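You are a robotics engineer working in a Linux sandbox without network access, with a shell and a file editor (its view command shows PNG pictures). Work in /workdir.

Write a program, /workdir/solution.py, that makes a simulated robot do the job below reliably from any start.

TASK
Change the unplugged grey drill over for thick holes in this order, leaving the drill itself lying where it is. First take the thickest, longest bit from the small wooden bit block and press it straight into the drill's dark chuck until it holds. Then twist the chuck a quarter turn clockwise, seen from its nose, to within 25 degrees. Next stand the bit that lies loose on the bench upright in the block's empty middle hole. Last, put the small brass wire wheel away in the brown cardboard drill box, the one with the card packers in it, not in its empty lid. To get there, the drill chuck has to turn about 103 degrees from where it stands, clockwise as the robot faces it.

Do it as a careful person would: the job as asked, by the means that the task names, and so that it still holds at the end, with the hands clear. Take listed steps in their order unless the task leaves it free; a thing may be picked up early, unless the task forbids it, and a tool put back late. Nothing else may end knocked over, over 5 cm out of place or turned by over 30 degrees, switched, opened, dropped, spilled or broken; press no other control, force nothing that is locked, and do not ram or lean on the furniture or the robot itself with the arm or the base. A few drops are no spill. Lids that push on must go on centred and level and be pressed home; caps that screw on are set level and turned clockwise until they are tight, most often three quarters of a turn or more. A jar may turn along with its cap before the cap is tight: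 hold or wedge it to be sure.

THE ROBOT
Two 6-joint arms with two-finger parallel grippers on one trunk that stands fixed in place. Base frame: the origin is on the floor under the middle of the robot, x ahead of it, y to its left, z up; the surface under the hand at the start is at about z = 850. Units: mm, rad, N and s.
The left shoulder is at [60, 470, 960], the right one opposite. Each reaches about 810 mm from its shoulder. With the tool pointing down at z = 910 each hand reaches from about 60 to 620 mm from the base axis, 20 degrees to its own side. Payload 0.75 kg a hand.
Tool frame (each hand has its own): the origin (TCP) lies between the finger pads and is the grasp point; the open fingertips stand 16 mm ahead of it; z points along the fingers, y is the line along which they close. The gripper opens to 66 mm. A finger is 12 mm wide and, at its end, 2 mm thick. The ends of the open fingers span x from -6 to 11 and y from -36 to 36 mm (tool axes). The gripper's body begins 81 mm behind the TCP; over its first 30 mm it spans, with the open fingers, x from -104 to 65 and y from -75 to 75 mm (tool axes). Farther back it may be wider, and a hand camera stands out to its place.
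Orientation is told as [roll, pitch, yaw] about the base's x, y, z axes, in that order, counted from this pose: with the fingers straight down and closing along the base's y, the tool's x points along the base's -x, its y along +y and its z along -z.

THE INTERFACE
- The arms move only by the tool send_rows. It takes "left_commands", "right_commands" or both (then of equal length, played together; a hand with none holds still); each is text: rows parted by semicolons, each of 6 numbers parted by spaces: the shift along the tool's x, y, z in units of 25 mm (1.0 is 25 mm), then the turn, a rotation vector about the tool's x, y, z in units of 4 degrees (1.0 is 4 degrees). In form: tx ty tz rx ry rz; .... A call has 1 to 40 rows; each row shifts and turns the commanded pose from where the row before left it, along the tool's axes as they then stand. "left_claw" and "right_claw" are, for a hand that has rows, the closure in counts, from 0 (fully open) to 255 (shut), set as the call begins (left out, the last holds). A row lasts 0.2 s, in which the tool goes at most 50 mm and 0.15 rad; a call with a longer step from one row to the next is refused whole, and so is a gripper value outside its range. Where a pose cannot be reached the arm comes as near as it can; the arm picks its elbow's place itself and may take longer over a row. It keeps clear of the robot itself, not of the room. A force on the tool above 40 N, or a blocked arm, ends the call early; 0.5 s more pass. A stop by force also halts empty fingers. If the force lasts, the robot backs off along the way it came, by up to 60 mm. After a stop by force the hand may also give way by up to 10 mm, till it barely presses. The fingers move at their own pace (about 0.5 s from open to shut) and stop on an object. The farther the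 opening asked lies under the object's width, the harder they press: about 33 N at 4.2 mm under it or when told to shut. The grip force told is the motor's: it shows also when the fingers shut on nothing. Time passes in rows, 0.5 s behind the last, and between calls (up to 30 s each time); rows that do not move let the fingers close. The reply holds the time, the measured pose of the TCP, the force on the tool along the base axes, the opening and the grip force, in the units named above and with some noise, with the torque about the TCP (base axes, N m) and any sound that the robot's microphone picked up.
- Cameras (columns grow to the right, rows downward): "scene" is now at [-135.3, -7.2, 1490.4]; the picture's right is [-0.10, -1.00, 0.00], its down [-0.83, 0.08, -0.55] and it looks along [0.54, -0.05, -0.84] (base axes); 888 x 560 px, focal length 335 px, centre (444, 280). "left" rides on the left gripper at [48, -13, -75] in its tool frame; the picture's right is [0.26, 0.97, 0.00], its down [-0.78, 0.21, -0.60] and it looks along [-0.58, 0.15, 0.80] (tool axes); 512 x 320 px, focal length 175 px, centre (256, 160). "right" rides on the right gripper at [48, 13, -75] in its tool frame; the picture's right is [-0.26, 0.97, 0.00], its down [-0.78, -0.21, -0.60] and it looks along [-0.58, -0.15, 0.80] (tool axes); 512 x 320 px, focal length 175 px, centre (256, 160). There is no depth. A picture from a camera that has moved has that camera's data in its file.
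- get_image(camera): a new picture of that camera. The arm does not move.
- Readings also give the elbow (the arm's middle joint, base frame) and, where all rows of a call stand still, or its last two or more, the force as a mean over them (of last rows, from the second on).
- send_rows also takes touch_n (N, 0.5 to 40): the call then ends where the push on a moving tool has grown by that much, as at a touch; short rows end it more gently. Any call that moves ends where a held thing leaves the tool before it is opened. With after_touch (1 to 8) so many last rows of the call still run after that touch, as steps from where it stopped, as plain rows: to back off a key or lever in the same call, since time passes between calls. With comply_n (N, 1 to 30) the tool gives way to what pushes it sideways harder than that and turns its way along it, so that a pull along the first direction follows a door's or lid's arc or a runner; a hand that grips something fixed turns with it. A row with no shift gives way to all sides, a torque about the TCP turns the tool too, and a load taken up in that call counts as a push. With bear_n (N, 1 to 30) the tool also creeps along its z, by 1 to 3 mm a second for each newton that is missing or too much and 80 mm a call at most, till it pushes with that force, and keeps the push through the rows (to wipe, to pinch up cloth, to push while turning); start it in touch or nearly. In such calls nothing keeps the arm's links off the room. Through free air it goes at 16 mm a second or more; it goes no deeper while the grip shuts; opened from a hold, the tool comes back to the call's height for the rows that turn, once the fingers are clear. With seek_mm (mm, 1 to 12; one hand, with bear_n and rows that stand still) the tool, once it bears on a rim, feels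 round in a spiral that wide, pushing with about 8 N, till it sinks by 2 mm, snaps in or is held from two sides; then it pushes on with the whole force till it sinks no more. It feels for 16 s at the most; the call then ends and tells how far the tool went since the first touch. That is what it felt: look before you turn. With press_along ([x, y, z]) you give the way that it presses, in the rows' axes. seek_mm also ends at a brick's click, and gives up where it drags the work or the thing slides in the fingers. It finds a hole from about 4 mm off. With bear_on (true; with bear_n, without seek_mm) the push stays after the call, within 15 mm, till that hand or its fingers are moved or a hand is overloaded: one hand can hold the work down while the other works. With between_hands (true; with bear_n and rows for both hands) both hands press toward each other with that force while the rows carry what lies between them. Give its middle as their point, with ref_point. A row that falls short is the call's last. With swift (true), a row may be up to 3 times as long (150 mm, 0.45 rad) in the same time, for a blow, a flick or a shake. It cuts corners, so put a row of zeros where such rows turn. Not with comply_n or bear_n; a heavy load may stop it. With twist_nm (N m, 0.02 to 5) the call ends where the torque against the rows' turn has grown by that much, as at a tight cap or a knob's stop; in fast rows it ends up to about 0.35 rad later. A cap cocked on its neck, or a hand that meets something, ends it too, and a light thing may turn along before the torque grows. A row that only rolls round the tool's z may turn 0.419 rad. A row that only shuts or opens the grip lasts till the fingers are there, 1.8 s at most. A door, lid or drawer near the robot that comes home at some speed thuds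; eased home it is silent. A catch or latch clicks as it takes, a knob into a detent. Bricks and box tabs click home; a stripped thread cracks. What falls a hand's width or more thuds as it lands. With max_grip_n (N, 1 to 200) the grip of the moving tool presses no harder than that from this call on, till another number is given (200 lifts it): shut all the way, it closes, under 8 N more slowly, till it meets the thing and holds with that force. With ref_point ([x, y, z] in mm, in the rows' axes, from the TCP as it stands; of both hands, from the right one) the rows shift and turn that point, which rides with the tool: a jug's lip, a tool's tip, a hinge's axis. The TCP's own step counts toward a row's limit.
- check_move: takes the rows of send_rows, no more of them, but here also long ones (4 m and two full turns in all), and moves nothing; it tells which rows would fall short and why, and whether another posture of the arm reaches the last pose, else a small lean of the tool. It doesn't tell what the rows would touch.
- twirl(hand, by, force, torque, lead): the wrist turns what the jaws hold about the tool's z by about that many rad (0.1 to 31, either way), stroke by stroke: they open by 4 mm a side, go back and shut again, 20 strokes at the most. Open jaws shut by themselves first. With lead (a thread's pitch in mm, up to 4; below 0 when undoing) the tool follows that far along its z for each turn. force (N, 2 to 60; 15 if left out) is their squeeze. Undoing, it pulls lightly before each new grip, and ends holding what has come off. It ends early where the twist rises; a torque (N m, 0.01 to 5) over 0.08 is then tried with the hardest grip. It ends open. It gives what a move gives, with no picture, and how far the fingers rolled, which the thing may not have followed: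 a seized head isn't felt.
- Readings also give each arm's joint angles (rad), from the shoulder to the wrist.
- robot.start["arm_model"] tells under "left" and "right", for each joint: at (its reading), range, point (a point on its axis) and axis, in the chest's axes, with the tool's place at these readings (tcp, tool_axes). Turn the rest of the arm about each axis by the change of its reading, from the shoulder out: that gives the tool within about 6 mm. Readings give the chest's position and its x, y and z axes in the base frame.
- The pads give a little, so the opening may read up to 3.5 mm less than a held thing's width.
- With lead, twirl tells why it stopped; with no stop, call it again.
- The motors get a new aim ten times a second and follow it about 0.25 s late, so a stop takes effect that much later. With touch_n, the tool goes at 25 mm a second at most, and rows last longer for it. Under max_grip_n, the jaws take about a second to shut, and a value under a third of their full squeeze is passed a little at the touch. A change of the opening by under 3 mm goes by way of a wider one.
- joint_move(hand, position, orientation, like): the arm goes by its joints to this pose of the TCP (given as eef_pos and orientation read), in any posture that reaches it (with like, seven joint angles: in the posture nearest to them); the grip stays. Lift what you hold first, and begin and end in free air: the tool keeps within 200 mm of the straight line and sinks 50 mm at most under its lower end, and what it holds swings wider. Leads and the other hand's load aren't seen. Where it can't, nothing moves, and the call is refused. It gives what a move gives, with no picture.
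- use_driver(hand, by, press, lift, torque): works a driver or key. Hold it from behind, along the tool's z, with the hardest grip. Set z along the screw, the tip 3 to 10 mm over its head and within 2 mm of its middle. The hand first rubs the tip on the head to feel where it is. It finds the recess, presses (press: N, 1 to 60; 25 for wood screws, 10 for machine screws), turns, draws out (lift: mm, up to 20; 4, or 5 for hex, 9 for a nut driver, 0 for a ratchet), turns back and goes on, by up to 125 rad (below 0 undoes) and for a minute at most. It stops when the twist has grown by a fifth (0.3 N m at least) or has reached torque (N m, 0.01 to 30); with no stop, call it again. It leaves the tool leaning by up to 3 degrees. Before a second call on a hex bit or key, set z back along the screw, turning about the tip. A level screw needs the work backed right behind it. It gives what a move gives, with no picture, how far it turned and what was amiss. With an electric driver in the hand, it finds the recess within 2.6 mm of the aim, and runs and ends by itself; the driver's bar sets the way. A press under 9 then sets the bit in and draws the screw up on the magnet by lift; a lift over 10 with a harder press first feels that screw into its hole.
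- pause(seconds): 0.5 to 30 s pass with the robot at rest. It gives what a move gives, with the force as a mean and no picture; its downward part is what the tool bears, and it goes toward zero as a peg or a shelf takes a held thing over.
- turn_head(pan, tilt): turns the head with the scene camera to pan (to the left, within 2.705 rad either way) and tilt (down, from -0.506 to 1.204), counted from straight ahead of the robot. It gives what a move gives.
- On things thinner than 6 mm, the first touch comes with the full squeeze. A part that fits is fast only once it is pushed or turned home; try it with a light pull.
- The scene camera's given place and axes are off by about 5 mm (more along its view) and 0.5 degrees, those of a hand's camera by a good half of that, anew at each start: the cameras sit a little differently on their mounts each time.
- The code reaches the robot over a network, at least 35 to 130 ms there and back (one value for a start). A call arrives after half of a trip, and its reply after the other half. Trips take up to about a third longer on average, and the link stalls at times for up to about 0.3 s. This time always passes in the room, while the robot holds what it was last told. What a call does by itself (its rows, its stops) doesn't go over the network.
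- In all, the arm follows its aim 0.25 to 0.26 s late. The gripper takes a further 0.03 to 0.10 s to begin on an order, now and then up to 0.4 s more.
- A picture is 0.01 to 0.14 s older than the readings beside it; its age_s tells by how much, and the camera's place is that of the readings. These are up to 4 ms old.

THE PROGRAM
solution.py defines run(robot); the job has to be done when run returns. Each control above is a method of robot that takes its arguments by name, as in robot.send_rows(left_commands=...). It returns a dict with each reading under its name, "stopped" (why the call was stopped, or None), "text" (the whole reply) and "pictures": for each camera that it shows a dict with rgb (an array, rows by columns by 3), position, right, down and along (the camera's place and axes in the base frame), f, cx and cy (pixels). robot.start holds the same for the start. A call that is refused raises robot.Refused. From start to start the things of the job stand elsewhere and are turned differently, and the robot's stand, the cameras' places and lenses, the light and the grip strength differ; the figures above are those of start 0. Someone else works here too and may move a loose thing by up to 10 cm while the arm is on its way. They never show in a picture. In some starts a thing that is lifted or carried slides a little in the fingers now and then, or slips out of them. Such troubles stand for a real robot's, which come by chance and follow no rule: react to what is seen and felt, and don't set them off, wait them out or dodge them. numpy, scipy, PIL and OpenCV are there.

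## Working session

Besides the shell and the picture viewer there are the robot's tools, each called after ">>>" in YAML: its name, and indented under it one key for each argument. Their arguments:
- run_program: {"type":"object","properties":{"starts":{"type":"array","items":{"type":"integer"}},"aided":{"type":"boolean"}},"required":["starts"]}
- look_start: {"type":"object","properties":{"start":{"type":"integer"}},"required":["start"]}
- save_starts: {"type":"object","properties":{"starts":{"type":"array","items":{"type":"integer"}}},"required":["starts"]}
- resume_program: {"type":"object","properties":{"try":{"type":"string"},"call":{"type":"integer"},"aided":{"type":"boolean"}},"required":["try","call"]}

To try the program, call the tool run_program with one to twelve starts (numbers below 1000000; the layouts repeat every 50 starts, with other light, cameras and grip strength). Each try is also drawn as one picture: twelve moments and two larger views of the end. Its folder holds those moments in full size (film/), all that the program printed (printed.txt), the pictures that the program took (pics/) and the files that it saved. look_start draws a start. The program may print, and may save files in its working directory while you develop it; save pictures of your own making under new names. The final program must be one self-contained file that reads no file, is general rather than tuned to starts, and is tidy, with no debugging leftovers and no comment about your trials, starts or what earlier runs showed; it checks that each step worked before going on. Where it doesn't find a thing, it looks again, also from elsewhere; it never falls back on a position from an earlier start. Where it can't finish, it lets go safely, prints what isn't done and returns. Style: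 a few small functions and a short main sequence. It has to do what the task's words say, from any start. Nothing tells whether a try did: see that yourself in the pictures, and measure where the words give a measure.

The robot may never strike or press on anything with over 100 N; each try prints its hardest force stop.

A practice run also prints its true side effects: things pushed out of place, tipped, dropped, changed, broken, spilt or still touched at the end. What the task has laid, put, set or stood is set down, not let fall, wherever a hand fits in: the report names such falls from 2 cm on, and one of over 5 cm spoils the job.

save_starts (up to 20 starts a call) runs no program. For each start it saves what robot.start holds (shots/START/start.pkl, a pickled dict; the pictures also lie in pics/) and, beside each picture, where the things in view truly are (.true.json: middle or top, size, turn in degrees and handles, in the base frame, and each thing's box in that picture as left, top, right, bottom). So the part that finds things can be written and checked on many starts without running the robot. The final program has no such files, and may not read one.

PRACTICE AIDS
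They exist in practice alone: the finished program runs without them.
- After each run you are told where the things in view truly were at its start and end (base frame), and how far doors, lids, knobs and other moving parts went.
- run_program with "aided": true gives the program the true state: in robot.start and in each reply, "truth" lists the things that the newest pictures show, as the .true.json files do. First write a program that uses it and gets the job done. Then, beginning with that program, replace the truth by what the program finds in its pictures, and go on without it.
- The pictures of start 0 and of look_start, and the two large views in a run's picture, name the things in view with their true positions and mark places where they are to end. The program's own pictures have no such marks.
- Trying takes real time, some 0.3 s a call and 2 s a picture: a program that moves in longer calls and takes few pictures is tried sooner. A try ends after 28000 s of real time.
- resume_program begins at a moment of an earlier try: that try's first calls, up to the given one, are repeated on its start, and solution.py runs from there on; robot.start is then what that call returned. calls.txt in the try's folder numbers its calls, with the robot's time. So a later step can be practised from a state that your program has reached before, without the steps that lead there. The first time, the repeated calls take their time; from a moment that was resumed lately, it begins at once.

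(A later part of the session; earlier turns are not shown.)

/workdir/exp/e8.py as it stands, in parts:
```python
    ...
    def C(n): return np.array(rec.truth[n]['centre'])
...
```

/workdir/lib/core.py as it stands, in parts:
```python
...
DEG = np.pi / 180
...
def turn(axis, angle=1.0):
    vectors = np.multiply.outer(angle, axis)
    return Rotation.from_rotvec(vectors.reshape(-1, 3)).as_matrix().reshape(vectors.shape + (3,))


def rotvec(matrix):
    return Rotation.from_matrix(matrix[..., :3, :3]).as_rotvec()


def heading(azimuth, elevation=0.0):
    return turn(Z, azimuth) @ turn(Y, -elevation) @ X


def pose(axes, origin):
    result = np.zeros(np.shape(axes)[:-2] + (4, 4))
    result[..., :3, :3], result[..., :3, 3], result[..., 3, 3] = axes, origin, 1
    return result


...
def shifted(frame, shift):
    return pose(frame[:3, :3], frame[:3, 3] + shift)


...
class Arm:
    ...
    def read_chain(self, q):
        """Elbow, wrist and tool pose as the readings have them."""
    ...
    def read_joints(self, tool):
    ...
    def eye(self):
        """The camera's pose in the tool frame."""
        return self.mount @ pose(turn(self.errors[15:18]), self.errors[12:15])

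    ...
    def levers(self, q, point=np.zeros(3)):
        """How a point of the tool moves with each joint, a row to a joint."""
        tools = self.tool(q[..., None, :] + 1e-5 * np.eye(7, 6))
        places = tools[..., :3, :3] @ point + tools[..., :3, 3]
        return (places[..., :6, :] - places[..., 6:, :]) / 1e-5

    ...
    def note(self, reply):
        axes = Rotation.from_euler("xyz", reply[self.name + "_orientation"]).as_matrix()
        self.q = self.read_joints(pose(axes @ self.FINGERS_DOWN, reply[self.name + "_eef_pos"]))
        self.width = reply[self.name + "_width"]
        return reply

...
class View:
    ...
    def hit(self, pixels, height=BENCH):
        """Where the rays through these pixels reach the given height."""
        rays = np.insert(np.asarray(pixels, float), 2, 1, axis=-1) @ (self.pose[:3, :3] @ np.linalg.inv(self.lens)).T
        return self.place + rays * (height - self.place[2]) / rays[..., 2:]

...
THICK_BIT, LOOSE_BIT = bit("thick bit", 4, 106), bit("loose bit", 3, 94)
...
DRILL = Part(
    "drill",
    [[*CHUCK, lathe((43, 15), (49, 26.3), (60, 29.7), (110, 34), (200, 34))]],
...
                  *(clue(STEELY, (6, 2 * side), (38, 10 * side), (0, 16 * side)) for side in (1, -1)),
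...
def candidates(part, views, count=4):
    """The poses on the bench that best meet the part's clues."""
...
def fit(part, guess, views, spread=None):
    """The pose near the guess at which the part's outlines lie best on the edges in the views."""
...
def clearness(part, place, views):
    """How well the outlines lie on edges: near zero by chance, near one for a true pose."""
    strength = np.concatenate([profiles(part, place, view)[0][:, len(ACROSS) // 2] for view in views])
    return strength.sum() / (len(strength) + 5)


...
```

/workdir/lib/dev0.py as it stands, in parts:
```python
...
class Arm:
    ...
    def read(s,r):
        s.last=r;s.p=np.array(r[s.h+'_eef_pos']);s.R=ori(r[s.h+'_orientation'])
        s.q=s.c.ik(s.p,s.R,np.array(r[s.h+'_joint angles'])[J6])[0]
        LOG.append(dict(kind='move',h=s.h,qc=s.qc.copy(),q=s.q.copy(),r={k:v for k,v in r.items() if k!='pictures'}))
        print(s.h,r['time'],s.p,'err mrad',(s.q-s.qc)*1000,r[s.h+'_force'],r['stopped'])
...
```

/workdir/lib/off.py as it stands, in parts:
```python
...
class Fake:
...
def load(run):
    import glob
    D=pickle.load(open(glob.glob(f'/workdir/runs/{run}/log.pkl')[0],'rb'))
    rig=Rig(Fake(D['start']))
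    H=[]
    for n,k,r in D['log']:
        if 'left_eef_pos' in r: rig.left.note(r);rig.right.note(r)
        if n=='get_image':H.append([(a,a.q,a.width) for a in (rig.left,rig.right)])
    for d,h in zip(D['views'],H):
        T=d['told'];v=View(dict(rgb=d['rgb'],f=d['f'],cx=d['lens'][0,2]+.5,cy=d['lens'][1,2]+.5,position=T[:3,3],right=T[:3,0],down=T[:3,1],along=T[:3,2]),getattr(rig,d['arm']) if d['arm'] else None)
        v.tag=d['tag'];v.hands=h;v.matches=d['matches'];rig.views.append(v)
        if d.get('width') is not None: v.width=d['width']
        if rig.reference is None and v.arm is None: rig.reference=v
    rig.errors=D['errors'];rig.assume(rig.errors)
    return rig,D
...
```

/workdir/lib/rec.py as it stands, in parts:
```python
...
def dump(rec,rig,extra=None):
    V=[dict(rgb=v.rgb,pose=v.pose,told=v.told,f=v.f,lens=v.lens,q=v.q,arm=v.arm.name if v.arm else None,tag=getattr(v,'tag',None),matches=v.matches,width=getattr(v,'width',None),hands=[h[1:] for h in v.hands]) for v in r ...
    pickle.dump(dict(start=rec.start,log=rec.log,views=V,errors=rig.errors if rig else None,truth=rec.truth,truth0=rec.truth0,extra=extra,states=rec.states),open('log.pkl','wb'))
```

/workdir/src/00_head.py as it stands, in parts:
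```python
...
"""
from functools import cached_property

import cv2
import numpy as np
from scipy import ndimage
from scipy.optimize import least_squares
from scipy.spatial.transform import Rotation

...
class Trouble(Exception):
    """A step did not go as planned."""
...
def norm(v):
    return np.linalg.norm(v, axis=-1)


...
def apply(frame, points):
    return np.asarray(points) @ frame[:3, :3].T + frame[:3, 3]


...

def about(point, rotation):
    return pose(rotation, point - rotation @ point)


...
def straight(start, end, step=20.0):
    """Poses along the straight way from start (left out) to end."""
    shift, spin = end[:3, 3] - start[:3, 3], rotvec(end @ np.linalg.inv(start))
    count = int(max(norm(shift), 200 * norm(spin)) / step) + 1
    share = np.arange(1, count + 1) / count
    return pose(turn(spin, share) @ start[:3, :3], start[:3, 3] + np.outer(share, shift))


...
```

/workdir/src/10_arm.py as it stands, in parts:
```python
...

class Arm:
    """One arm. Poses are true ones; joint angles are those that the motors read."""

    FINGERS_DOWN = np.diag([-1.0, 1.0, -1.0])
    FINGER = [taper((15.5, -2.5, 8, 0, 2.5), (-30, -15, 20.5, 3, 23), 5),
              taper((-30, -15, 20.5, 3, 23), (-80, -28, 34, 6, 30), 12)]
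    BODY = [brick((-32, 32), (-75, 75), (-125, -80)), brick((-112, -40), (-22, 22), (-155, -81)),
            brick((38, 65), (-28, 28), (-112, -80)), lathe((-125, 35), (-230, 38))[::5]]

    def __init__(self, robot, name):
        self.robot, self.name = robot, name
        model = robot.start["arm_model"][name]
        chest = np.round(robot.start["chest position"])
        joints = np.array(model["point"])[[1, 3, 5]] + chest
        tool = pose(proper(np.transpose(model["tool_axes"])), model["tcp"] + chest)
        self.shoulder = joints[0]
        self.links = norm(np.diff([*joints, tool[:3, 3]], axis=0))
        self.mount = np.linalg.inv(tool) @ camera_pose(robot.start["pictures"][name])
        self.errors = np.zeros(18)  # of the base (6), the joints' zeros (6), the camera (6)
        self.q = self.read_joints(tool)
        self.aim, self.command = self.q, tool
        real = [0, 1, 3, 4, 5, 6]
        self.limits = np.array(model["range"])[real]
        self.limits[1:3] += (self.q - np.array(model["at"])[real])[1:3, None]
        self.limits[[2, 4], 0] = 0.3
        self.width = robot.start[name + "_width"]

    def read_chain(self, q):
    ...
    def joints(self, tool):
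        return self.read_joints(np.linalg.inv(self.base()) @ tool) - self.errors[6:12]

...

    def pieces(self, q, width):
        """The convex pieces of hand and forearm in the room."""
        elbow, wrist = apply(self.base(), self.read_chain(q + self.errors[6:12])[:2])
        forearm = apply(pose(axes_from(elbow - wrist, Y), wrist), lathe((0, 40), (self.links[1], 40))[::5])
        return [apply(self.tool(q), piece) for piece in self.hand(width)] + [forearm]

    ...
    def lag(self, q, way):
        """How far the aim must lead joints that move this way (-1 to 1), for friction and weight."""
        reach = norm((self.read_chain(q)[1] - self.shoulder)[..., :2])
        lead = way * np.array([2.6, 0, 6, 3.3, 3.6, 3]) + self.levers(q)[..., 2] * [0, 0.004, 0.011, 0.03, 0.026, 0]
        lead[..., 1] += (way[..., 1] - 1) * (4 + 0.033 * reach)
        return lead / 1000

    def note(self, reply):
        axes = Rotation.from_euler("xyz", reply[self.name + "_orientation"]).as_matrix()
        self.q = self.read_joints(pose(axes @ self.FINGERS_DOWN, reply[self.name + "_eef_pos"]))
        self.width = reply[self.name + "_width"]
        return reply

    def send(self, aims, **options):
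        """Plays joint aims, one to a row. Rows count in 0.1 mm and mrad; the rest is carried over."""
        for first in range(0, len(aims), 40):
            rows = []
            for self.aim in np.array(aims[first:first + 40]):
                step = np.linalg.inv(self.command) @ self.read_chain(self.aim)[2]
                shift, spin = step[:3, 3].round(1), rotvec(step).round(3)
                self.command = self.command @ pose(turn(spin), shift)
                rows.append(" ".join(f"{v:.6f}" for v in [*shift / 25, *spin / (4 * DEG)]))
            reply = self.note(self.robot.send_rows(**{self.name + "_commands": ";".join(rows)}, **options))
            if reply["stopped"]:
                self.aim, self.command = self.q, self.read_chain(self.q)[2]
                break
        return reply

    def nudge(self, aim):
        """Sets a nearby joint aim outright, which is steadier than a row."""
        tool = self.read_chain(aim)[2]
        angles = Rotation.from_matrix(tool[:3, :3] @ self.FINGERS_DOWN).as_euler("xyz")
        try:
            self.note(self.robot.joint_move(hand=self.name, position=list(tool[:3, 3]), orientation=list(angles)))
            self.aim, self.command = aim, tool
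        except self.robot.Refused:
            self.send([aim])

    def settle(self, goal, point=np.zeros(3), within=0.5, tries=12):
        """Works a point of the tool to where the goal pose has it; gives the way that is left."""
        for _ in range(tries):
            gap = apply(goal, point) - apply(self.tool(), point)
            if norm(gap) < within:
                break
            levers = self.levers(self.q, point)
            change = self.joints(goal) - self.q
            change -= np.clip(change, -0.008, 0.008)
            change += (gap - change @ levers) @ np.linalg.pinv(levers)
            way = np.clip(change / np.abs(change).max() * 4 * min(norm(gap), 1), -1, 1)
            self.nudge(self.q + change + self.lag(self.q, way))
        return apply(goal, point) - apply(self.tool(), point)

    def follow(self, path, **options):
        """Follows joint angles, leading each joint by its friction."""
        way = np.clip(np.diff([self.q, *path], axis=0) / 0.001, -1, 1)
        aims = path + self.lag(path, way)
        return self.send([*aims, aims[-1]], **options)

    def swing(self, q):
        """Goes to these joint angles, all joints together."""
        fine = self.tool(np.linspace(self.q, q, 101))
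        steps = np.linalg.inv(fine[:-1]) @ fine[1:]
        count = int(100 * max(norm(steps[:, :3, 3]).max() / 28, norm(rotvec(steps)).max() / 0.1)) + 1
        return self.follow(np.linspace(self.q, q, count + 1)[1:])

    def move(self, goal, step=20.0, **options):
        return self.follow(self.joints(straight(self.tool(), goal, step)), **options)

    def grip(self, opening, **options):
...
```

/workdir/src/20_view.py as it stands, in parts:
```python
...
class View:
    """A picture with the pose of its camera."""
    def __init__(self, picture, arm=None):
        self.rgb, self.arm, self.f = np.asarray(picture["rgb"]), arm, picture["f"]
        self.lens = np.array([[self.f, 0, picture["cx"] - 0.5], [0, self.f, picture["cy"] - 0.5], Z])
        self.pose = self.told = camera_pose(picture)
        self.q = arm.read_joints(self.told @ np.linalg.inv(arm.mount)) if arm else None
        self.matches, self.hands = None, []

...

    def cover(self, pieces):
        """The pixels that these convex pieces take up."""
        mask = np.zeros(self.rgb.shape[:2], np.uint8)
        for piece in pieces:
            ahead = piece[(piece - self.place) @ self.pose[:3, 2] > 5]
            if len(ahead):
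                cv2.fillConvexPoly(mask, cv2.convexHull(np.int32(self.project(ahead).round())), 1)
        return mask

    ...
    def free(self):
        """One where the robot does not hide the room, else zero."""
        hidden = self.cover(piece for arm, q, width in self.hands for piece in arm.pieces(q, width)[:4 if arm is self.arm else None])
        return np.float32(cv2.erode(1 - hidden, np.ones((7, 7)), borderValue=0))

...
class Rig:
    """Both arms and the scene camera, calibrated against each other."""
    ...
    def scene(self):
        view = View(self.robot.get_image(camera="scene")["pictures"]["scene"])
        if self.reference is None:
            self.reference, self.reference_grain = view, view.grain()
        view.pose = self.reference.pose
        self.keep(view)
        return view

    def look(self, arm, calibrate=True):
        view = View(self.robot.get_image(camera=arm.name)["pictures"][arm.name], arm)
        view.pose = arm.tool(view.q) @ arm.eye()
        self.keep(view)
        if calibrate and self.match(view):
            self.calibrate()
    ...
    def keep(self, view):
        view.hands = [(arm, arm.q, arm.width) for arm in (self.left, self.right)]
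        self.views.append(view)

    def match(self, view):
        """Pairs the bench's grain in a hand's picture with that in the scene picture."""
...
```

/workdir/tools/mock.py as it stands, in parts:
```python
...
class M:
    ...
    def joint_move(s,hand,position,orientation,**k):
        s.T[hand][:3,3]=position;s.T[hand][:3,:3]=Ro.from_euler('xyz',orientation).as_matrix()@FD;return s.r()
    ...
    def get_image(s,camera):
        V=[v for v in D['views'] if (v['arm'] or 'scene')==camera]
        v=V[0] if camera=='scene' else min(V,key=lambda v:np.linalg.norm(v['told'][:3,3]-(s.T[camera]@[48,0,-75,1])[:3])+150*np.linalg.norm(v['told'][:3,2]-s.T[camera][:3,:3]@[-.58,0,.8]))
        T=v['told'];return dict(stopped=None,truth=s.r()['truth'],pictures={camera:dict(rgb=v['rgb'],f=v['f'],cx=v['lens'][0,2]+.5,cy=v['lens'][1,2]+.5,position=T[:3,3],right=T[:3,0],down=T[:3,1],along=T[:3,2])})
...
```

View /workdir/view/a.png

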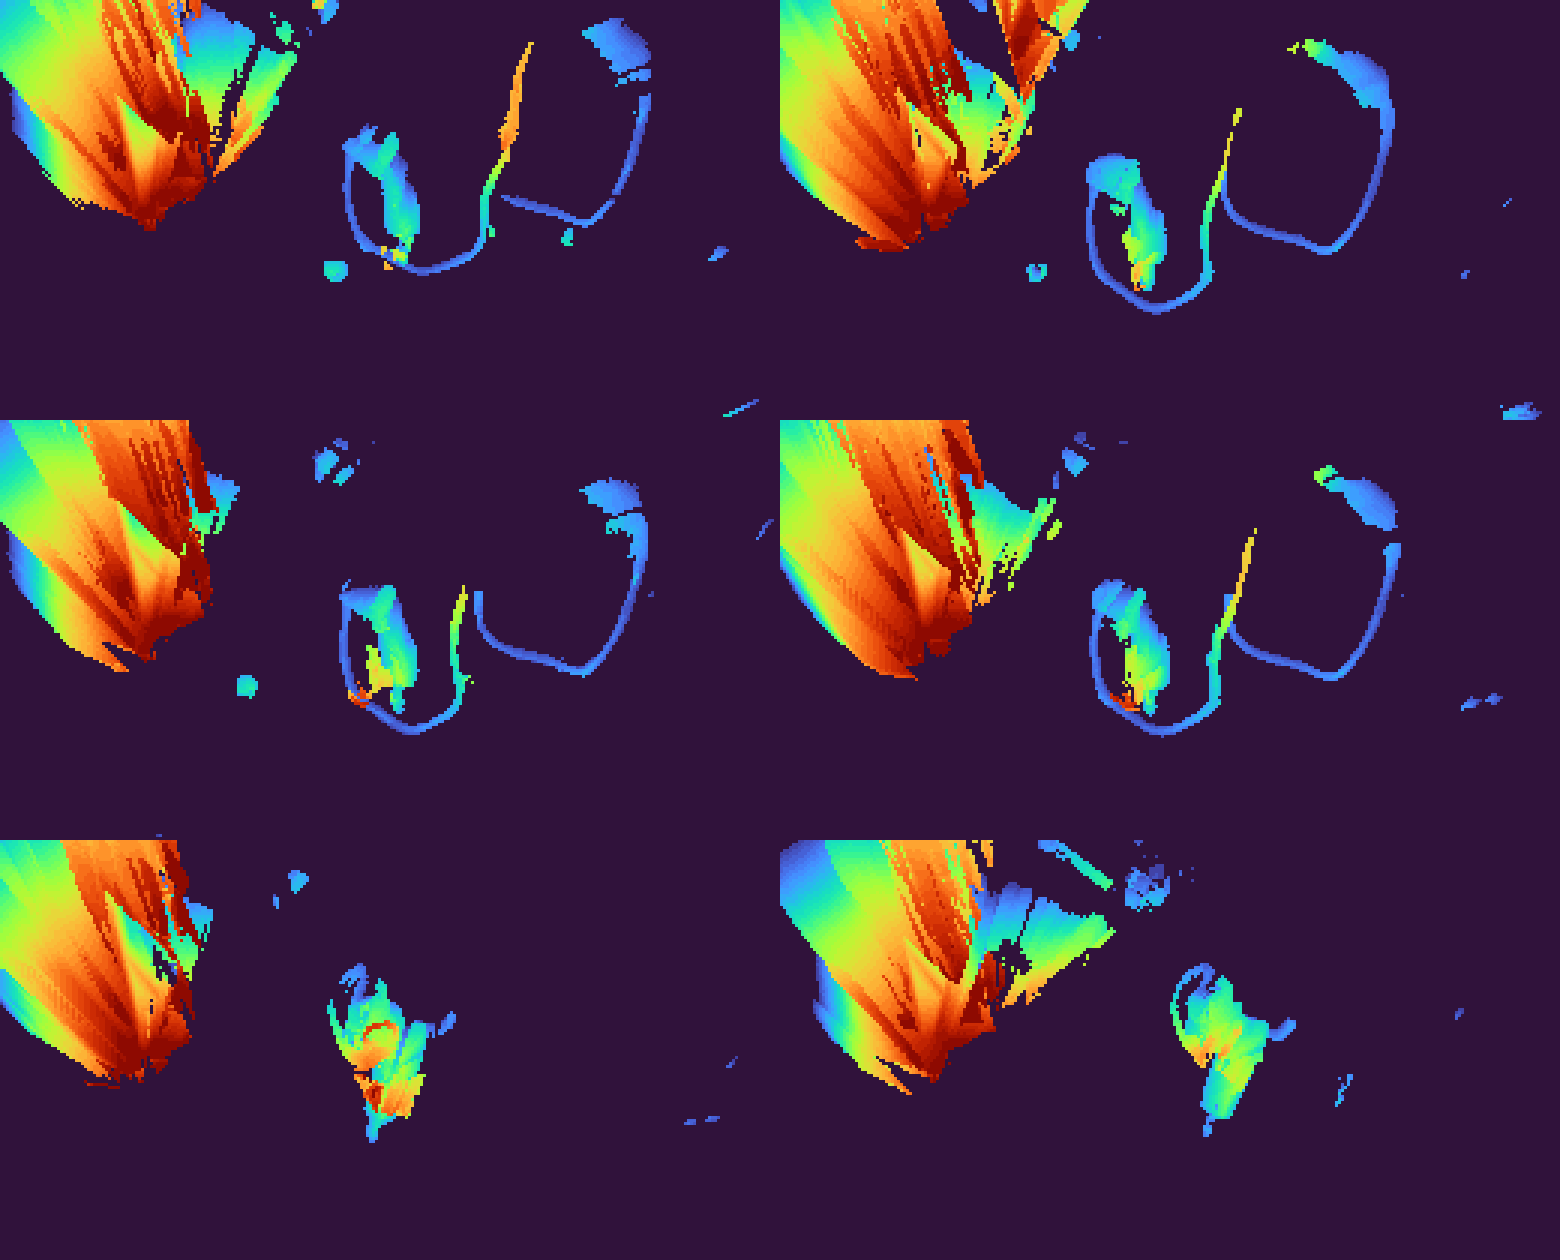

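```bash
cd /workdir && cat > /tmp/v.py <<'E'
import sys,time;sys.path.insert(0,'/workdir/lib')
from off import *
for r in ('019_start0','019_start9','019_start14'):
  rig,D=load(r);R=rig.right;E=[];T=[]
  for (n,k,rep),st in zip(D['log'],D['states'][1:]):
    if 'right_force' not in rep or not('right_commands' in k or k.get('hand')=='right'):continue
    if n=='joint_move':
      aim=R.read_joints(pose(Rotation.from_euler('xyz',k['orientation']).as_matrix()@R.FINGERS_DOWN,k['position']))
    else:
      i=[s for s in D['states'] if D['log'][min(s[0],len(D['log'])-1)][2] is rep][-1];aim=i[1][1][1]
    R.note(rep);q=R.q;tools=R.read_chain(q+1e-5*np.eye(7,6))[2]
    Jv=(tools[:6,:3,3]-tools[6,:3,3])/1e-2;Jw=rotvec(tools[:6]@np.linalg.inv(tools[6]))/1e-5
    E.append(aim-q);T.append(-Jv@rep['right_force']-Jw@rep['right_ft_torque'])
  E=np.array(E)[3:];T=np.array(T)[3:]
  print(r,len(E),[ '%.0f Nm/rad r=%.2f off %.2f'%(np.polyfit(E[:,j],T[:,j],1)[0],np.corrcoef(E[:,j],T[:,j])[0,1],np.polyfit(E[:,j],T[:,j],1)[1]) for j in range(6)])
  V=rig.views
  print('edge',np.percentile(np.concatenate([v.hit(v.matches[0])[:,0] for v in V if v.matches]),[0,.3,1]))
  k=[i for i,v in enumerate(V) if v.tag and v.tag[0]=='free']
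  if r.endswith('9'):
    W=[V[i] for i in k];d=fit(DRILL,candidates(DRILL,V[:11],1)[0][1],V[:11]);d=fit(DRILL,d,W,(2,8,8,.08,.01,0));b=fit(THICK_BIT,shifted(d,18*d[:3,2]),W,(.5,.5,6,.01,.01,0));print(np.linalg.inv(d)@b,clearness(THICK_BIT,b,W),clearness(DRILL,d,W));t=V[k[0]].tag[1];print(t['thick drill bit']['centre'],t['drill chuck nose']['centre'])
    for n,kk,rep in D['log']:
      if 'heard' in rep:print(rep['text'])
E
python3 /tmp/v.py; grep -h -i "refused\|stopped" runs/019*/out.txt | sed 's/[0-9]\+/N/g' | sort | uniq -c | cut -c1-330
```

```text
019_start0 150 ['192 Nm/rad r=0.88 off -0.29', '89 Nm/rad r=0.79 off 1.43', '325 Nm/rad r=0.81 off 1.99', '25 Nm/rad r=0.29 off 0.09', '-17 Nm/rad r=-0.03 off 0.79', '-0 Nm/rad r=-0.01 off 0.01']
edge [229.12 234.33 239.19]
019_start9 94 ['37 Nm/rad r=0.52 off -0.66', '17 Nm/rad r=0.34 off -0.52', '-2 Nm/rad r=-0.03 off -2.07', '0 Nm/rad r=0.04 off -0.50', '3 Nm/rad r=0.15 off -0.52', '-0 Nm/rad r=-0.05 off 0.06']
edge [234.93 237.06 241.43]
[[ 1.   -0.    0.01 -0.29]
 [-0.    1.    0.    0.32]
 [-0.01 -0.    1.   13.38]
 [ 0.    0.    0.    1.  ]] 0.3720208 0.5423396
[319.0, -63.0, 884.0] [367.0, -64.0, 884.0]
time: 140.6
left_eef_pos: [360.4, -27.0, 941.5]
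left_orientation: [-0.075, -0.611, -1.033]
left_force: [9.7, -1.2, -1.5]
left_ft_torque: [-0.01, 0.44, -0.28]
left_width: 64.7
left_grip_force: 0.1
left_joint angles: [0.993, 0.45, 0.0, 1.461, 0.164, 0.632, -0.166]
left_elbow: [160.5, 314.5, 1201.5]
right_eef_pos: [319.9, -67.9, 888.9]
right_orientation: [-0.273, 0.708, 3.015]
right_force: [-20.6, -13.0, 2.4]
right_ft_torque: [-0.08, -0.94, 0.06]
right_width: 6.6
right_grip_force: 33.0
right_joint angles: [1.23, 0.332, 0.0, 1.923, -1.054, 0.695, -1.107]
right_elbow: [108.7, -325.3, 1223.7]
chest position: [-0.1, -0.1, 960.0]
chest axes: [[1.0, 0.0, 0.0001], [0.0, 1.0, 0.0001], [-0.0001, -0.0001, 1.0]]
head pan, tilt: [-0.002, 0.899]
heard: snap
019_start14 75 ['5 Nm/rad r=0.12 off -0.31', '9 Nm/rad r=0.20 off -0.89', '-2 Nm/rad r=-0.05 off -0.90', '0 Nm/rad r=0.06 off -0.31', '1 Nm/rad r=0.08 off -0.09', '0 Nm/rad r=0.49 off -0.01']
edge [225.96 230.07 231.99]
     35    [refused joint_move: it found no way there; nothing moved]
      2    [refused send_rows: row N steps farther than a row can; nothing moved]
      2 Refused: row N steps farther than a row can; nothing moved
```

```bash
cd /workdir && cat > /tmp/v.py <<'E'
import sys,time;sys.path.insert(0,'/workdir/lib')
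from off import *
for r in ('019_start0','019_start9','019_start14'):
  rig,D=load(r);R=rig.right;E=[];T=[];C=None;Fs=[]
  for n,k,rep in D['log']:
    if 'right_force' not in rep or not('right_commands' in k or k.get('hand')=='right'):continue
    if n=='joint_move': C=pose(Rotation.from_euler('xyz',k['orientation']).as_matrix()@R.FINGERS_DOWN,k['position'])
    elif C is None: continue
    else:
      for x in k['right_commands'].split(';'):
        x=np.array(x.split(),float);C=C@pose(turn(x[3:]*4*DEG),x[:3]*25)
    aim=R.read_joints(C)
    R.note(rep);q=R.q;tools=R.read_chain(q+1e-5*np.eye(7,6))[2]
    Jv=(tools[:6,:3,3]-tools[6,:3,3])/1e-2;Jw=rotvec(tools[:6]@np.linalg.inv(tools[6]))/1e-5
    if np.abs(aim-q).max()<.1 and q[4]>.4: E.append(aim-q);T.append(-Jv@rep['right_force']-Jw@rep['right_ft_torque'])
    if 'heard' in rep:print(np.array(E[-14:])*1e3,(R.levers(q,58*heading(0,40*DEG))@X))
  E=np.array(E)[3:];T=np.array(T)[3:]
  print(r,len(E),[ '%.0f r=%.2f off %.2f'%(np.polyfit(E[:,j],T[:,j],1)[0],np.corrcoef(E[:,j],T[:,j])[0,1],np.polyfit(E[:,j],T[:,j],1)[1]) for j in range(6)])
E
python3 /tmp/v.py; grep -v refused runs/019_start9/out.txt | sed -n 5,45p | cut -c1-170
```

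```text
019_start0 142 ['192 r=0.88 off -0.31', '86 r=0.79 off 1.35', '334 r=0.80 off 2.01', '34 r=0.34 off 0.10', '-0 r=-0.00 off 0.86', '2 r=0.17 off 0.01']
[[-22.35  -3.96 -13.79  -9.    -5.    10.87]
 [-22.03  -6.19 -13.8   -6.59  -3.34  11.18]
 [-21.67  -7.03 -13.5   -6.88  -2.56  12.03]
 [-27.45  -3.46 -16.27  -5.1   -7.05   2.45]
 [-26.18  -4.22 -13.91  -7.59  -5.16   4.56]
 [-24.39  -5.1  -14.06  -7.36  -0.41   7.39]
 [-28.32  -3.13 -14.09  -5.24  -3.49   6.14]
 [-26.02  -9.79 -10.25  -8.8    1.72  14.61]
 [-26.24 -14.16  -9.81  -4.6    2.62  16.75]
 [-32.43  -5.65 -15.43  -5.52  -0.77  10.4 ]
 [-31.7   -8.46 -10.86 -10.81  -2.59  15.09]
 [-31.26  -8.94 -13.82  -3.67   1.01  13.33]
 [-37.2   -2.18 -17.66  -5.74  -1.67   6.29]
 [-37.13  -5.38 -15.69  -7.35  -1.56   6.2 ]] [-407.86  -26.57 -115.57  -82.23   77.03    1.5 ]
019_start9 90 ['111 r=0.88 off 0.08', '73 r=0.71 off 0.45', '369 r=0.87 off 1.73', '59 r=0.45 off -0.31', '28 r=0.08 off -0.50', '10 r=0.54 off 0.03']
019_start14 71 ['69 r=0.45 off -0.10', '80 r=0.71 off 0.82', '321 r=0.66 off 1.61', '67 r=0.53 off -0.15', '185 r=0.37 off -0.15', '4 r=0.38 off -0.01']
  settle  12 [0.2 0.1 0.1] t 108.0
[ 1.   1.1 -3.5]
  settle -2 3 [0.1 1.2 1.5] t 110.9
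      [ 0.   2.9 -0.5] [0. 0. 0.] 1.1 [0.7, 2.2, -6.5] [  1.7 -37.1 -10.2  -8.4  -2.1   1.6]
  settle 0 3 [ 0.9 -0.7  0.2] t 113.5
      [1.  1.  0.5] [0. 0. 0.] 1.1 [-1.9, -3.0, -1.9] [ -4.6 -21.7 -10.1  -6.3   2.3   5.8]
  settle 2 3 [ 0.5 -0.1  0.6] t 116.0
      [0.  1.  2.5] [0. 0. 1.] 1.1 [-1.1, -2.4, -1.6] [ -3.1 -17.6  -4.6  -7.5   3.5  10.6]
  settle 4 3 [ 2.7 -0.8  1.1] t 118.6
      [-1.   1.   2.5] [0. 0. 1.] -0.1 [-6.1, -7.8, -2.5] [ -8.8 -20.9 -10.8  -8.1  -2.    1.1]
  settle 6 3 [ 2.4 -2.   0.7] t 121.2
      [ 0.  -0.9  4.5] [0. 0. 1.] -0.1 [-2.0, 2.6, -2.3] [ -8.1 -22.9  -5.3  -5.5   1.9  16.2]
  settle 9 3 [ 4.1 -2.   0.4] t 123.7
      [ 0.  -1.   5.5] [0. 0. 1.] -0.1 [-8.5, -11.2, 1.6] [-11.4  -5.6 -12.9  -6.4   0.6   7. ]
  settle 12 3 [ 5.6 -2.5  0.3] t 126.2
      [0.  0.  7.5] [0. 1. 1.] -0.1 [-11.4, -14.4, 3.3] [-15.   -4.3 -14.3  -7.3  -2.    4.7]
  settle 15 3 [ 6.6 -3.8  0.5] t 128.8
      [0.  0.  9.5] [0. 2. 1.] -0.1 [-10.0, -10.0, 0.4] [-18.3  -9.9 -10.9  -8.8  -3.3  13.8]
  settle 18 3 [ 8.2 -4.6  0.3] t 131.3
      [ 0.  -0.  10.5] [0. 3. 1.] -0.1 [-12.1, -12.2, 0.9] [-21.7  -7.  -13.5  -6.9  -2.6  12. ]
  settle 21 3 [ 9.7 -5.6  0.3] t 133.8
      [ 0.  -1.  12.5] [0. 3. 1.] -0.1 [-14.2, -11.1, 4.1] [-24.4  -5.1 -14.1  -7.4  -0.4   7.4]
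  settle 24 3 [10.2 -7.4  0.3] t 136.4
      [ 0.  -1.  14.5] [0. 5. 1.] -0.1 [-12.7, -8.2, -0.9] [-26.2 -14.2  -9.8  -4.6   2.6  16.7]
  settle 27 3 [12.4 -8.1  0.3] t 138.9
      [ 0.   0.  15.5] [0. 6. 1.] -0.2 [-14.4, -7.6, 2.1] [-31.3  -8.9 -13.8  -3.7   1.   13.3]
   [call 107 heard: snap]
  settle 30 3 [14.9 -8.9  0.7] t 141.4
      [ 0.  -1.  14.5] [1. 5. 1.] -1.1 [-18.4, -12.9, 1.5] [-37.1  -7.6 -15.9  -4.8  -0.7   5.2]
  settle 33 3 [17.2 -9.4  0.6] t 144.0
      [ 0.  -1.  14.5] [2. 6. 1.] -1.5 [-20.8, -14.9, 3.1] [-42.3  -3.3 -19.4  -4.4  -2.   -2.5]
  settle 36 3 [ 18.6 -10.4   0.7] t 146.5
      [ 0.  -0.1 15.5] [3. 7. 1.] -1.9 [-23.2, -13.6, 3.7] [-45.3  -3.6 -19.5  -5.1  -1.9  -0.2]
pull [ 0.  -0.1 15.5] [0. 6. 1.]
free [ 0.  -0.1 14.5] (array([372. , -63.9, 884. ]), array([ 1., -0., -0.])) ('drill chuck', [388.0, -64.0, 884.0], None, None, -2.2)
  settle  4 [0.1 1.  0.5] t 168.2
w 32.3 ('drill chuck', [388.0, -67.0, 884.0], None, None, -2.5)
('drill chuck', [388.0, -65.0, 884.0], None, None, -38.4) ('electric drill', [495.0, -33.0, 877.0], -1.0, 11, None)
('drill chuck', [388.0, -65.0, 884.0], None, None, -38.4) [ 0.  -0.1 15.5]
Traceback (most recent call last):
  File "solution.py", line 381, in run
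```

```bash
cd /workdir && grep -n "refused joint_move\|settle" runs/019_start9/out.txt | cut -c1-60 | head -30 | tr '\n' ';'; echo; grep -n "refused joint_move\|settle" runs/019_start0/out.txt | cut -c1-44 | tail -22| tr '\n' ';'; python3 - <<'E'
import pickle
D=pickle.load(open('/workdir/runs/019_start0/log.pkl','rb'))
ks={}
for n,k,r in D['log']:
    for a in r: ks.setdefault(a,(n,r[a] if a not in('truth','text') else ''))
print({a:b for a,b in ks.items() if not a.startswith(('left_','right_','chest'))})
print([ (r['stopped']) for n,k,r in D['log'] if r.get('stopped')])
print(D['start']['arm_model']['right']['at'],D['start']['right_joint angles'])
E
```

```text
1:  settle  3 [0.2 0.1 0.4] t 67.5;3:  settle  4 [ 0.1 -0.2  0. ] t 87.4;5:  settle  12 [0.2 0.1 0.1] t 108.0;7:  settle -2 3 [0.1 1.2 1.5] t 110.9;9:  settle 0 3 [ 0.9 -0.7  0.2] t 113.5;11:  settle 2 3 [ 0.5 -0.1  0.6] t 116.0;13:  settle 4 3 [ 2.7 -0.8  1.1] t 118.6;15:   [refused joint_move: it found no way there; nothing mo;16:  settle 6 3 [ 2.4 -2.   0.7] t 121.2;18:  settle 9 3 [ 4.1 -2.   0.4] t 123.7;20:  settle 12 3 [ 5.6 -2.5  0.3] t 126.2;22:  settle 15 3 [ 6.6 -3.8  0.5] t 128.8;24:  settle 18 3 [ 8.2 -4.6  0.3] t 131.3;26:  settle 21 3 [ 9.7 -5.6  0.3] t 133.8;28:  settle 24 3 [10.2 -7.4  0.3] t 136.4;30:  settle 27 3 [12.4 -8.1  0.3] t 138.9;33:  settle 30 3 [14.9 -8.9  0.7] t 141.4;35:  settle 33 3 [17.2 -9.4  0.6] t 144.0;37:  settle 36 3 [ 18.6 -10.4   0.7] t 146.5;41:  settle  4 [0.1 1.  0.5] t 168.2;
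50:   [refused joint_move: it found no way t;51:  settle 15 3 [ 7.1 -4.1  1.9] t 140.3;53:   [refused joint_move: it found no way t;54:  settle 18 3 [ 8.9 -5.8  2.8] t 142.8;56:  settle 21 3 [11.7 -7.1  3.2] t 145.2;58:  settle 24 3 [13.6 -8.9  3.6] t 147.6;60:  settle 27 3 [ 16.2 -10.1   3.9] t 150.0;62:   [refused joint_move: it found no way t;63:   [refused joint_move: it found no way t;64:   [refused joint_move: it found no way t;65:  settle 30 3 [ 15.  -11.    2.7] t 152.6;69:  settle  4 [-0.   0.1  0.9] t 173.7;73:  settle  4 [-0.2  0.3  0.7] t 189.8;77:  settle  12 [-1.1 -0.4 -1.2] t 223.7;80:  settle  3 [-0.1 -0.1  0.1] t 256.7;82:  settle  6 [-0.1 -0.  -0. ] t 261.6;84:  settle  2 [ 0.3 -0.1 -0.1] t 263.4;88:  settle  0 [0.2 0.1 0.3] t 282.3;92:  settle  3 [ 1.  -0.4  3. ] t 293.9;94:  settle  3 [ 0.1 -0.3  1.7] t 296.4;96:  settle  3 [-0.3  0.6 -0.2] t 298.9;98:  settle  3 [0.3 0.7 0.2] t 301.4;{'stopped': ('send_rows', None), 'text': ('send_rows', ''), 'time': ('send_rows', 4.6), "left joints allow a turn about the tool's z of": ('send_rows', [3.142, -2.967]), 'head pan, tilt': ('send_rows', [-0.099, 0.991]), 'truth': ('send_rows', ''), "right joints allow a turn about the tool's z of": ('send_rows', [2.967, -3.142]), 'taken': ('get_image', '')}
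[]
[0.64856, -0.12549, 0.0, 1.54566, -0.00035, 1.73102, 0.64804] [0.649, -0.126, 0.0, 1.546, 0.0, 1.731, 0.648]
```

```bash
cd /workdir && python3 - <<'E'
s=open('src/00_head.py').read()
s=s.replace("from functools import cached_property\n","from copy import copy\nfrom functools import cached_property\nfrom itertools import product\n").replace("from scipy import ndimage","from numpy.linalg import inv\nfrom scipy import ndimage").replace("from scipy.spatial.transform","from scipy.spatial import cKDTree\nfrom scipy.spatial.transform")
s=s.replace('''def about(''','''def ahead(frame, distance, spin=0.0):
    """The frame moved along its own z and spun about it."""
    return frame @ pose(turn(Z, spin), distance * Z)


def about(''')
open('src/00_head.py','w').write(s)

s=open('src/10_arm.py').read()
s=s.replace('''        self.limits[[2, 4], 0] = 0.3
        self.width = robot.start[name + "_width"]
''','''        self.limits[2, 0], self.limits[4] = 0.3, (0.3, 1.95)
        self.width, self.angles, self.sounds = robot.start[name + "_width"], model["at"], ""
        self.held = self.hold = None  # the part in the fingers, and its pose in the tool frame
''')
s=s.replace('''    FINGER = [''','''    STIFFNESS = np.array([130, 90, 330, 60, 60, 20]) * 1000.0
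    FINGER = [''')
s=s.replace('''    def pieces(self, q, width):''','''    def load(self):
        return [apply(self.hold, self.held.points[::3])] if self.held else []

    def pieces(self, q, width):''')
s=s.replace('''        self.width = reply[self.name + "_width"]
        return reply
''','''        self.width, self.angles = reply[self.name + "_width"], reply[self.name + "_joint angles"]
        self.sounds += reply.get("heard", "")
        return reply
''')
s=s.replace('''                self.aim, self.command = self.q, self.read_chain(self.q)[2]
                break
        return reply
''','''                self.aim, self.command = self.q, self.read_chain(self.q)[2]
                raise Trouble(f"the {self.name} arm was stopped ({reply['stopped']})")
''')
a=s.index("    def nudge")
s=s[:a]+'''    def nudge(self, aim):
        """Sets a nearby joint aim outright, which is steadier than a row."""
        tool = self.read_chain(aim)[2]
        angles = Rotation.from_matrix(tool[:3, :3] @ self.FINGERS_DOWN).as_euler("xyz")
        try:
            self.note(self.robot.joint_move(hand=self.name, position=list(tool[:3, 3]),
                                            orientation=list(angles), like=list(self.angles)))
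            self.aim, self.command = aim, tool
        except self.robot.Refused:
            self.send([aim])

    def gap(self, goal, point):
        return apply(goal, point) - apply(self.tool(), point)

    def aim_at(self, goal, point):
        """The joint aim that brings a point of the tool to where a nearby goal pose has it."""
        gap, levers = self.gap(goal, point), self.levers(self.q, point)
        change = self.joints(goal) - self.q
        change -= np.clip(change, -0.008, 0.008)
        change += (gap - change @ levers) @ np.linalg.pinv(levers)
        way = np.clip(change / (np.abs(change).max() + 1e-9) * 4 * min(norm(gap), 1), -1, 1)
        return self.q + change + self.lag(self.q, way)

    def settle(self, goal, point=np.zeros(3), within=0.7, tries=8):
        for _ in range(tries):
            if norm(self.gap(goal, point)) > within:
                self.nudge(self.aim_at(goal, point))

    def press(self, goal, point, force):
        """Steers for the goal while that point of the tool pushes with this force."""
        self.send([self.aim_at(goal, point) + self.levers(self.q, point) @ force / self.STIFFNESS])

    def relax(self):
        self.nudge(self.q + self.lag(self.q, np.zeros(6)))

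    def follow(self, path):
        """Follows joint angles, leading each joint by its friction."""
        steps = np.diff([self.q, *path], axis=0)
        if np.abs(steps).max() > 1:
            raise Trouble(f"the {self.name} arm cannot go that way")
        aims = path + self.lag(path, np.clip(steps / 0.001, -1, 1))
        self.send([*aims, aims[-1]])

    def path(self, stops):
        """Joint angles from the present ones through these stops, a row's length apart."""
        fine = np.concatenate([np.linspace(a, b, 60) for a, b in zip([self.q, *stops], stops)])
        steps = inv(self.tool(fine[:-1])) @ self.tool(fine[1:])
        rows = np.cumsum([0, *np.maximum(norm(steps[:, :3, 3]) / 26, norm(rotvec(steps)) / 0.09)])
        marks = np.linspace(0, rows[-1], int(rows[-1]) + 2)[1:]
        return np.column_stack([np.interp(marks, rows, joint) for joint in fine.T])

    def move(self, goal, step=8.0):
        self.follow(self.joints(straight(self.tool(), goal, step)))

    def grip(self, opening):
        self.send([self.aim] * 3, **{self.name + "_claw": round(255 * (1 - opening / 66))})
        return self.width

    def let_go(self, opening):
        """Opens the fingers and backs the hand away."""
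        self.relax()
        self.grip(opening)
        self.held = None
        self.move(ahead(self.tool(), -APPROACH))

'''
s=s.replace("\nclass Arm:","\nAPPROACH = 50\n\n\nclass Arm:")
open('src/10_arm.py','w').write(s)

s=open('src/20_view.py').read()
s=s.replace('''        self.keep(view)
        return view

    def look(self, arm, calibrate=True):
        view = View(self.robot.get_image(camera=arm.name)["pictures"][arm.name], arm)
        view.pose = arm.tool(view.q) @ arm.eye()
        self.keep(view)
        if calibrate and self.match(view):''','''        self.keep(view)
        return view

    def look(self, arm):
        view = View(self.robot.get_image(camera=arm.name)["pictures"][arm.name], arm)
        arm.q, view.pose = view.q, arm.tool(view.q) @ arm.eye()
        self.keep(view)
        if self.match(view):''')
s=s.replace('''    def cover(self''','''    def riding(self, arm):
        """This view as seen from that arm's tool frame."""
        view = copy(self)
        view.free, view.pose = self.free, inv(arm.tool(self.hands[arm][0])) @ self.pose
        return view

    def cover(self''')
s=s.replace("self.matches, self.hands = None, []","self.matches, self.hands = None, {}")
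s=s.replace("[(arm, arm.q, arm.width) for arm in (self.left, self.right)]","{arm: (arm.q, arm.width) for arm in (self.left, self.right)}")
s=s.replace("hidden = self.cover(piece for arm, q, width in self.hands for piece in arm.pieces(q, width)[:4 if arm is self.arm else None])","hidden = self.cover(piece for arm, state in self.hands.items()\n                            for piece in arm.pieces(*state)[:4 if arm is self.arm else None])")
open('src/20_view.py','w').write(s)
s=open('lib/rec.py').read()
s=s.replace("[h[1:] for h in v.hands]","list(v.hands.values())");open('lib/rec.py','w').write(s)
s=open('lib/off.py').read()
s=s.replace("[(a,a.q,a.width) for a in (rig.left,rig.right)]","{a:(a.q,a.width) for a in (rig.left,rig.right)}").replace("v.hands=h","v.hands=dict(zip((rig.left,rig.right),d['hands'])) if run>='020' else h").replace("rig=Rig(Fake(D['start']))","rig=Room(Fake(D['start']))");open('lib/off.py','w').write(s)
E
sed -i 's/np\.linalg\.inv(/inv(/g' src/*.py; sed -n 1,75p src/30_parts.py
```

```text
# ------------------------------------------------------------------- parts

OLIVE, LIGHT, STEELY, EDGY = range(4)
LYING = axes_from(X, Z)


def clue(tint, start, end, reach):
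    """Seen from above, there is more of this tint along a line than at some reach from it."""
    line = np.linspace(start, end, 1 if start == end else 6)
    return tint, line, line + reach


def ring_clue(tint, radius, other, squash=1.0, part=(0, 330)):
    ring = heading(np.linspace(*part, 12) * DEG)[:, :2] * (squash, 1)
    return tint, radius * ring, other * ring


class Part:
    """A thing to be found.

    shapes: groups of convex pieces; the edge of each group shows in a picture.
    rests: the ways it can rest, each as height, axes and clues.
    spread: how far it may be shifted and turned, in its own axes, from where the clues put it.
    """

    def __init__(self, name, shapes, rests, spread):
        self.name, self.shapes, self.rests, self.spread = name, shapes, rests, np.array(spread)
        self.pieces = [piece for shape in shapes for piece in shape]
        self.points = np.concatenate(self.pieces)


def bit(name, radius, length):
    shank, flutes = lathe((0, 0.97 * radius), (-29, 0.97 * radius)), lathe((-29, 0.9 * radius), (3 - length, 0.9 * radius), (-length, 0.3))
    clues = [clue(STEELY, (-4, 0), (8 - length, 0), (0, side * (radius + 3))) for side in (1, -1)]
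    clues += [clue(STEELY, (-6, -1), (-16, 1), (22, 0)), clue(STEELY, (6 - length, -1), (16 - length, 1), (-22, 0))]
    part = Part(name, [[shank, flutes]], [(radius, LYING, clues)], (0.3, 3, 4, 0.05, 0.003, 0))
    part.radius, part.length = radius, length
    return part


def hole(x, side):
    return brick((x - side / 2, x + side / 2), (-side / 2, side / 2), (0, 0))


THICK_BIT, LOOSE_BIT = bit("thick bit", 4, 106), bit("loose bit", 3, 94)
CHUCK = [lathe((0, 8.7), (6.5, 8.7)), lathe((6.5, 12.1), (15.5, 12.1)), lathe((15.5, 16.7), (43, 16.3))]
DRILL = Part(
    "drill",
    [[*CHUCK, lathe((43, 15), (49, 26.3), (60, 29.7), (110, 34), (200, 34))]],
    [(30, LYING, [*(clue(OLIVE, (56, 22 * side), (150, 27 * side), (0, 16 * side)) for side in (1, -1)),
                  *(clue(STEELY, (6, 2 * side), (38, 10 * side), (0, 16 * side)) for side in (1, -1)),
                  clue(LIGHT, (52, -10), (52, 10), (-16, 0)), clue(STEELY, (195, 0), (190, 85), (45, 0))])],
    (6, 3, 6, 0.04, 0.07, 0))
BLOCK = Part(
    "bit block",
    [[brick((-60, 60), (-20, 20), (-30, 0), 6)], [brick((-60, 60), (-20, 20), (0, 0))], [hole(0, 7)],
     [lathe((0, 1.7), (60, 1.7)) - 42 * X]],
    [(30, np.eye(3), [*(clue(LIGHT, (-52, 14 * side), (52, 14 * side), (0, 16 * side)) for side in (1, -1)),
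                      *(clue(LIGHT, (54 * side, -14), (54 * side, 14), (16 * side, 0)) for side in (1, -1)),
                      clue(OLIVE, (-52, -10), (52, -10), (0, 50))])],
    (4, 4, 0.5, 0.003, 0.003, 0.05))
WHEEL = Part(
    "wire wheel",
    [[lathe((5, 12.5), (5, 12.5))], [lathe((-2, 24), (2, 24)), lathe((0, 3), (-44, 3))]],
    [(44, np.eye(3), [ring_clue(OLIVE, 19, 32, part=(0, 165)), ring_clue(OLIVE, 19, 32, part=(180, 345)),
                      ring_clue(OLIVE, 19, 5), ring_clue(STEELY, 7, 32)])],
    (3, 3, 1, 0.03, 0.03, 0))
BOX = Part(
    "drill box",
    [[brick((-104, 104), (-124, 124), (0, 0))], [brick((-105, 105), (-125, 125), (-74, 0))]],
    [(74, np.eye(3), [*(clue(EDGY, (-90, 124 * side), (90, 124 * side), (0, -10 * side)) for side in (1, -1)),
                      *(clue(EDGY, (104 * side, -110), (104 * side, 110), (-10 * side, 0)) for side in (1, -1))])],
    (3, 3, 1, 0.003, 0.003, 0.03))
```

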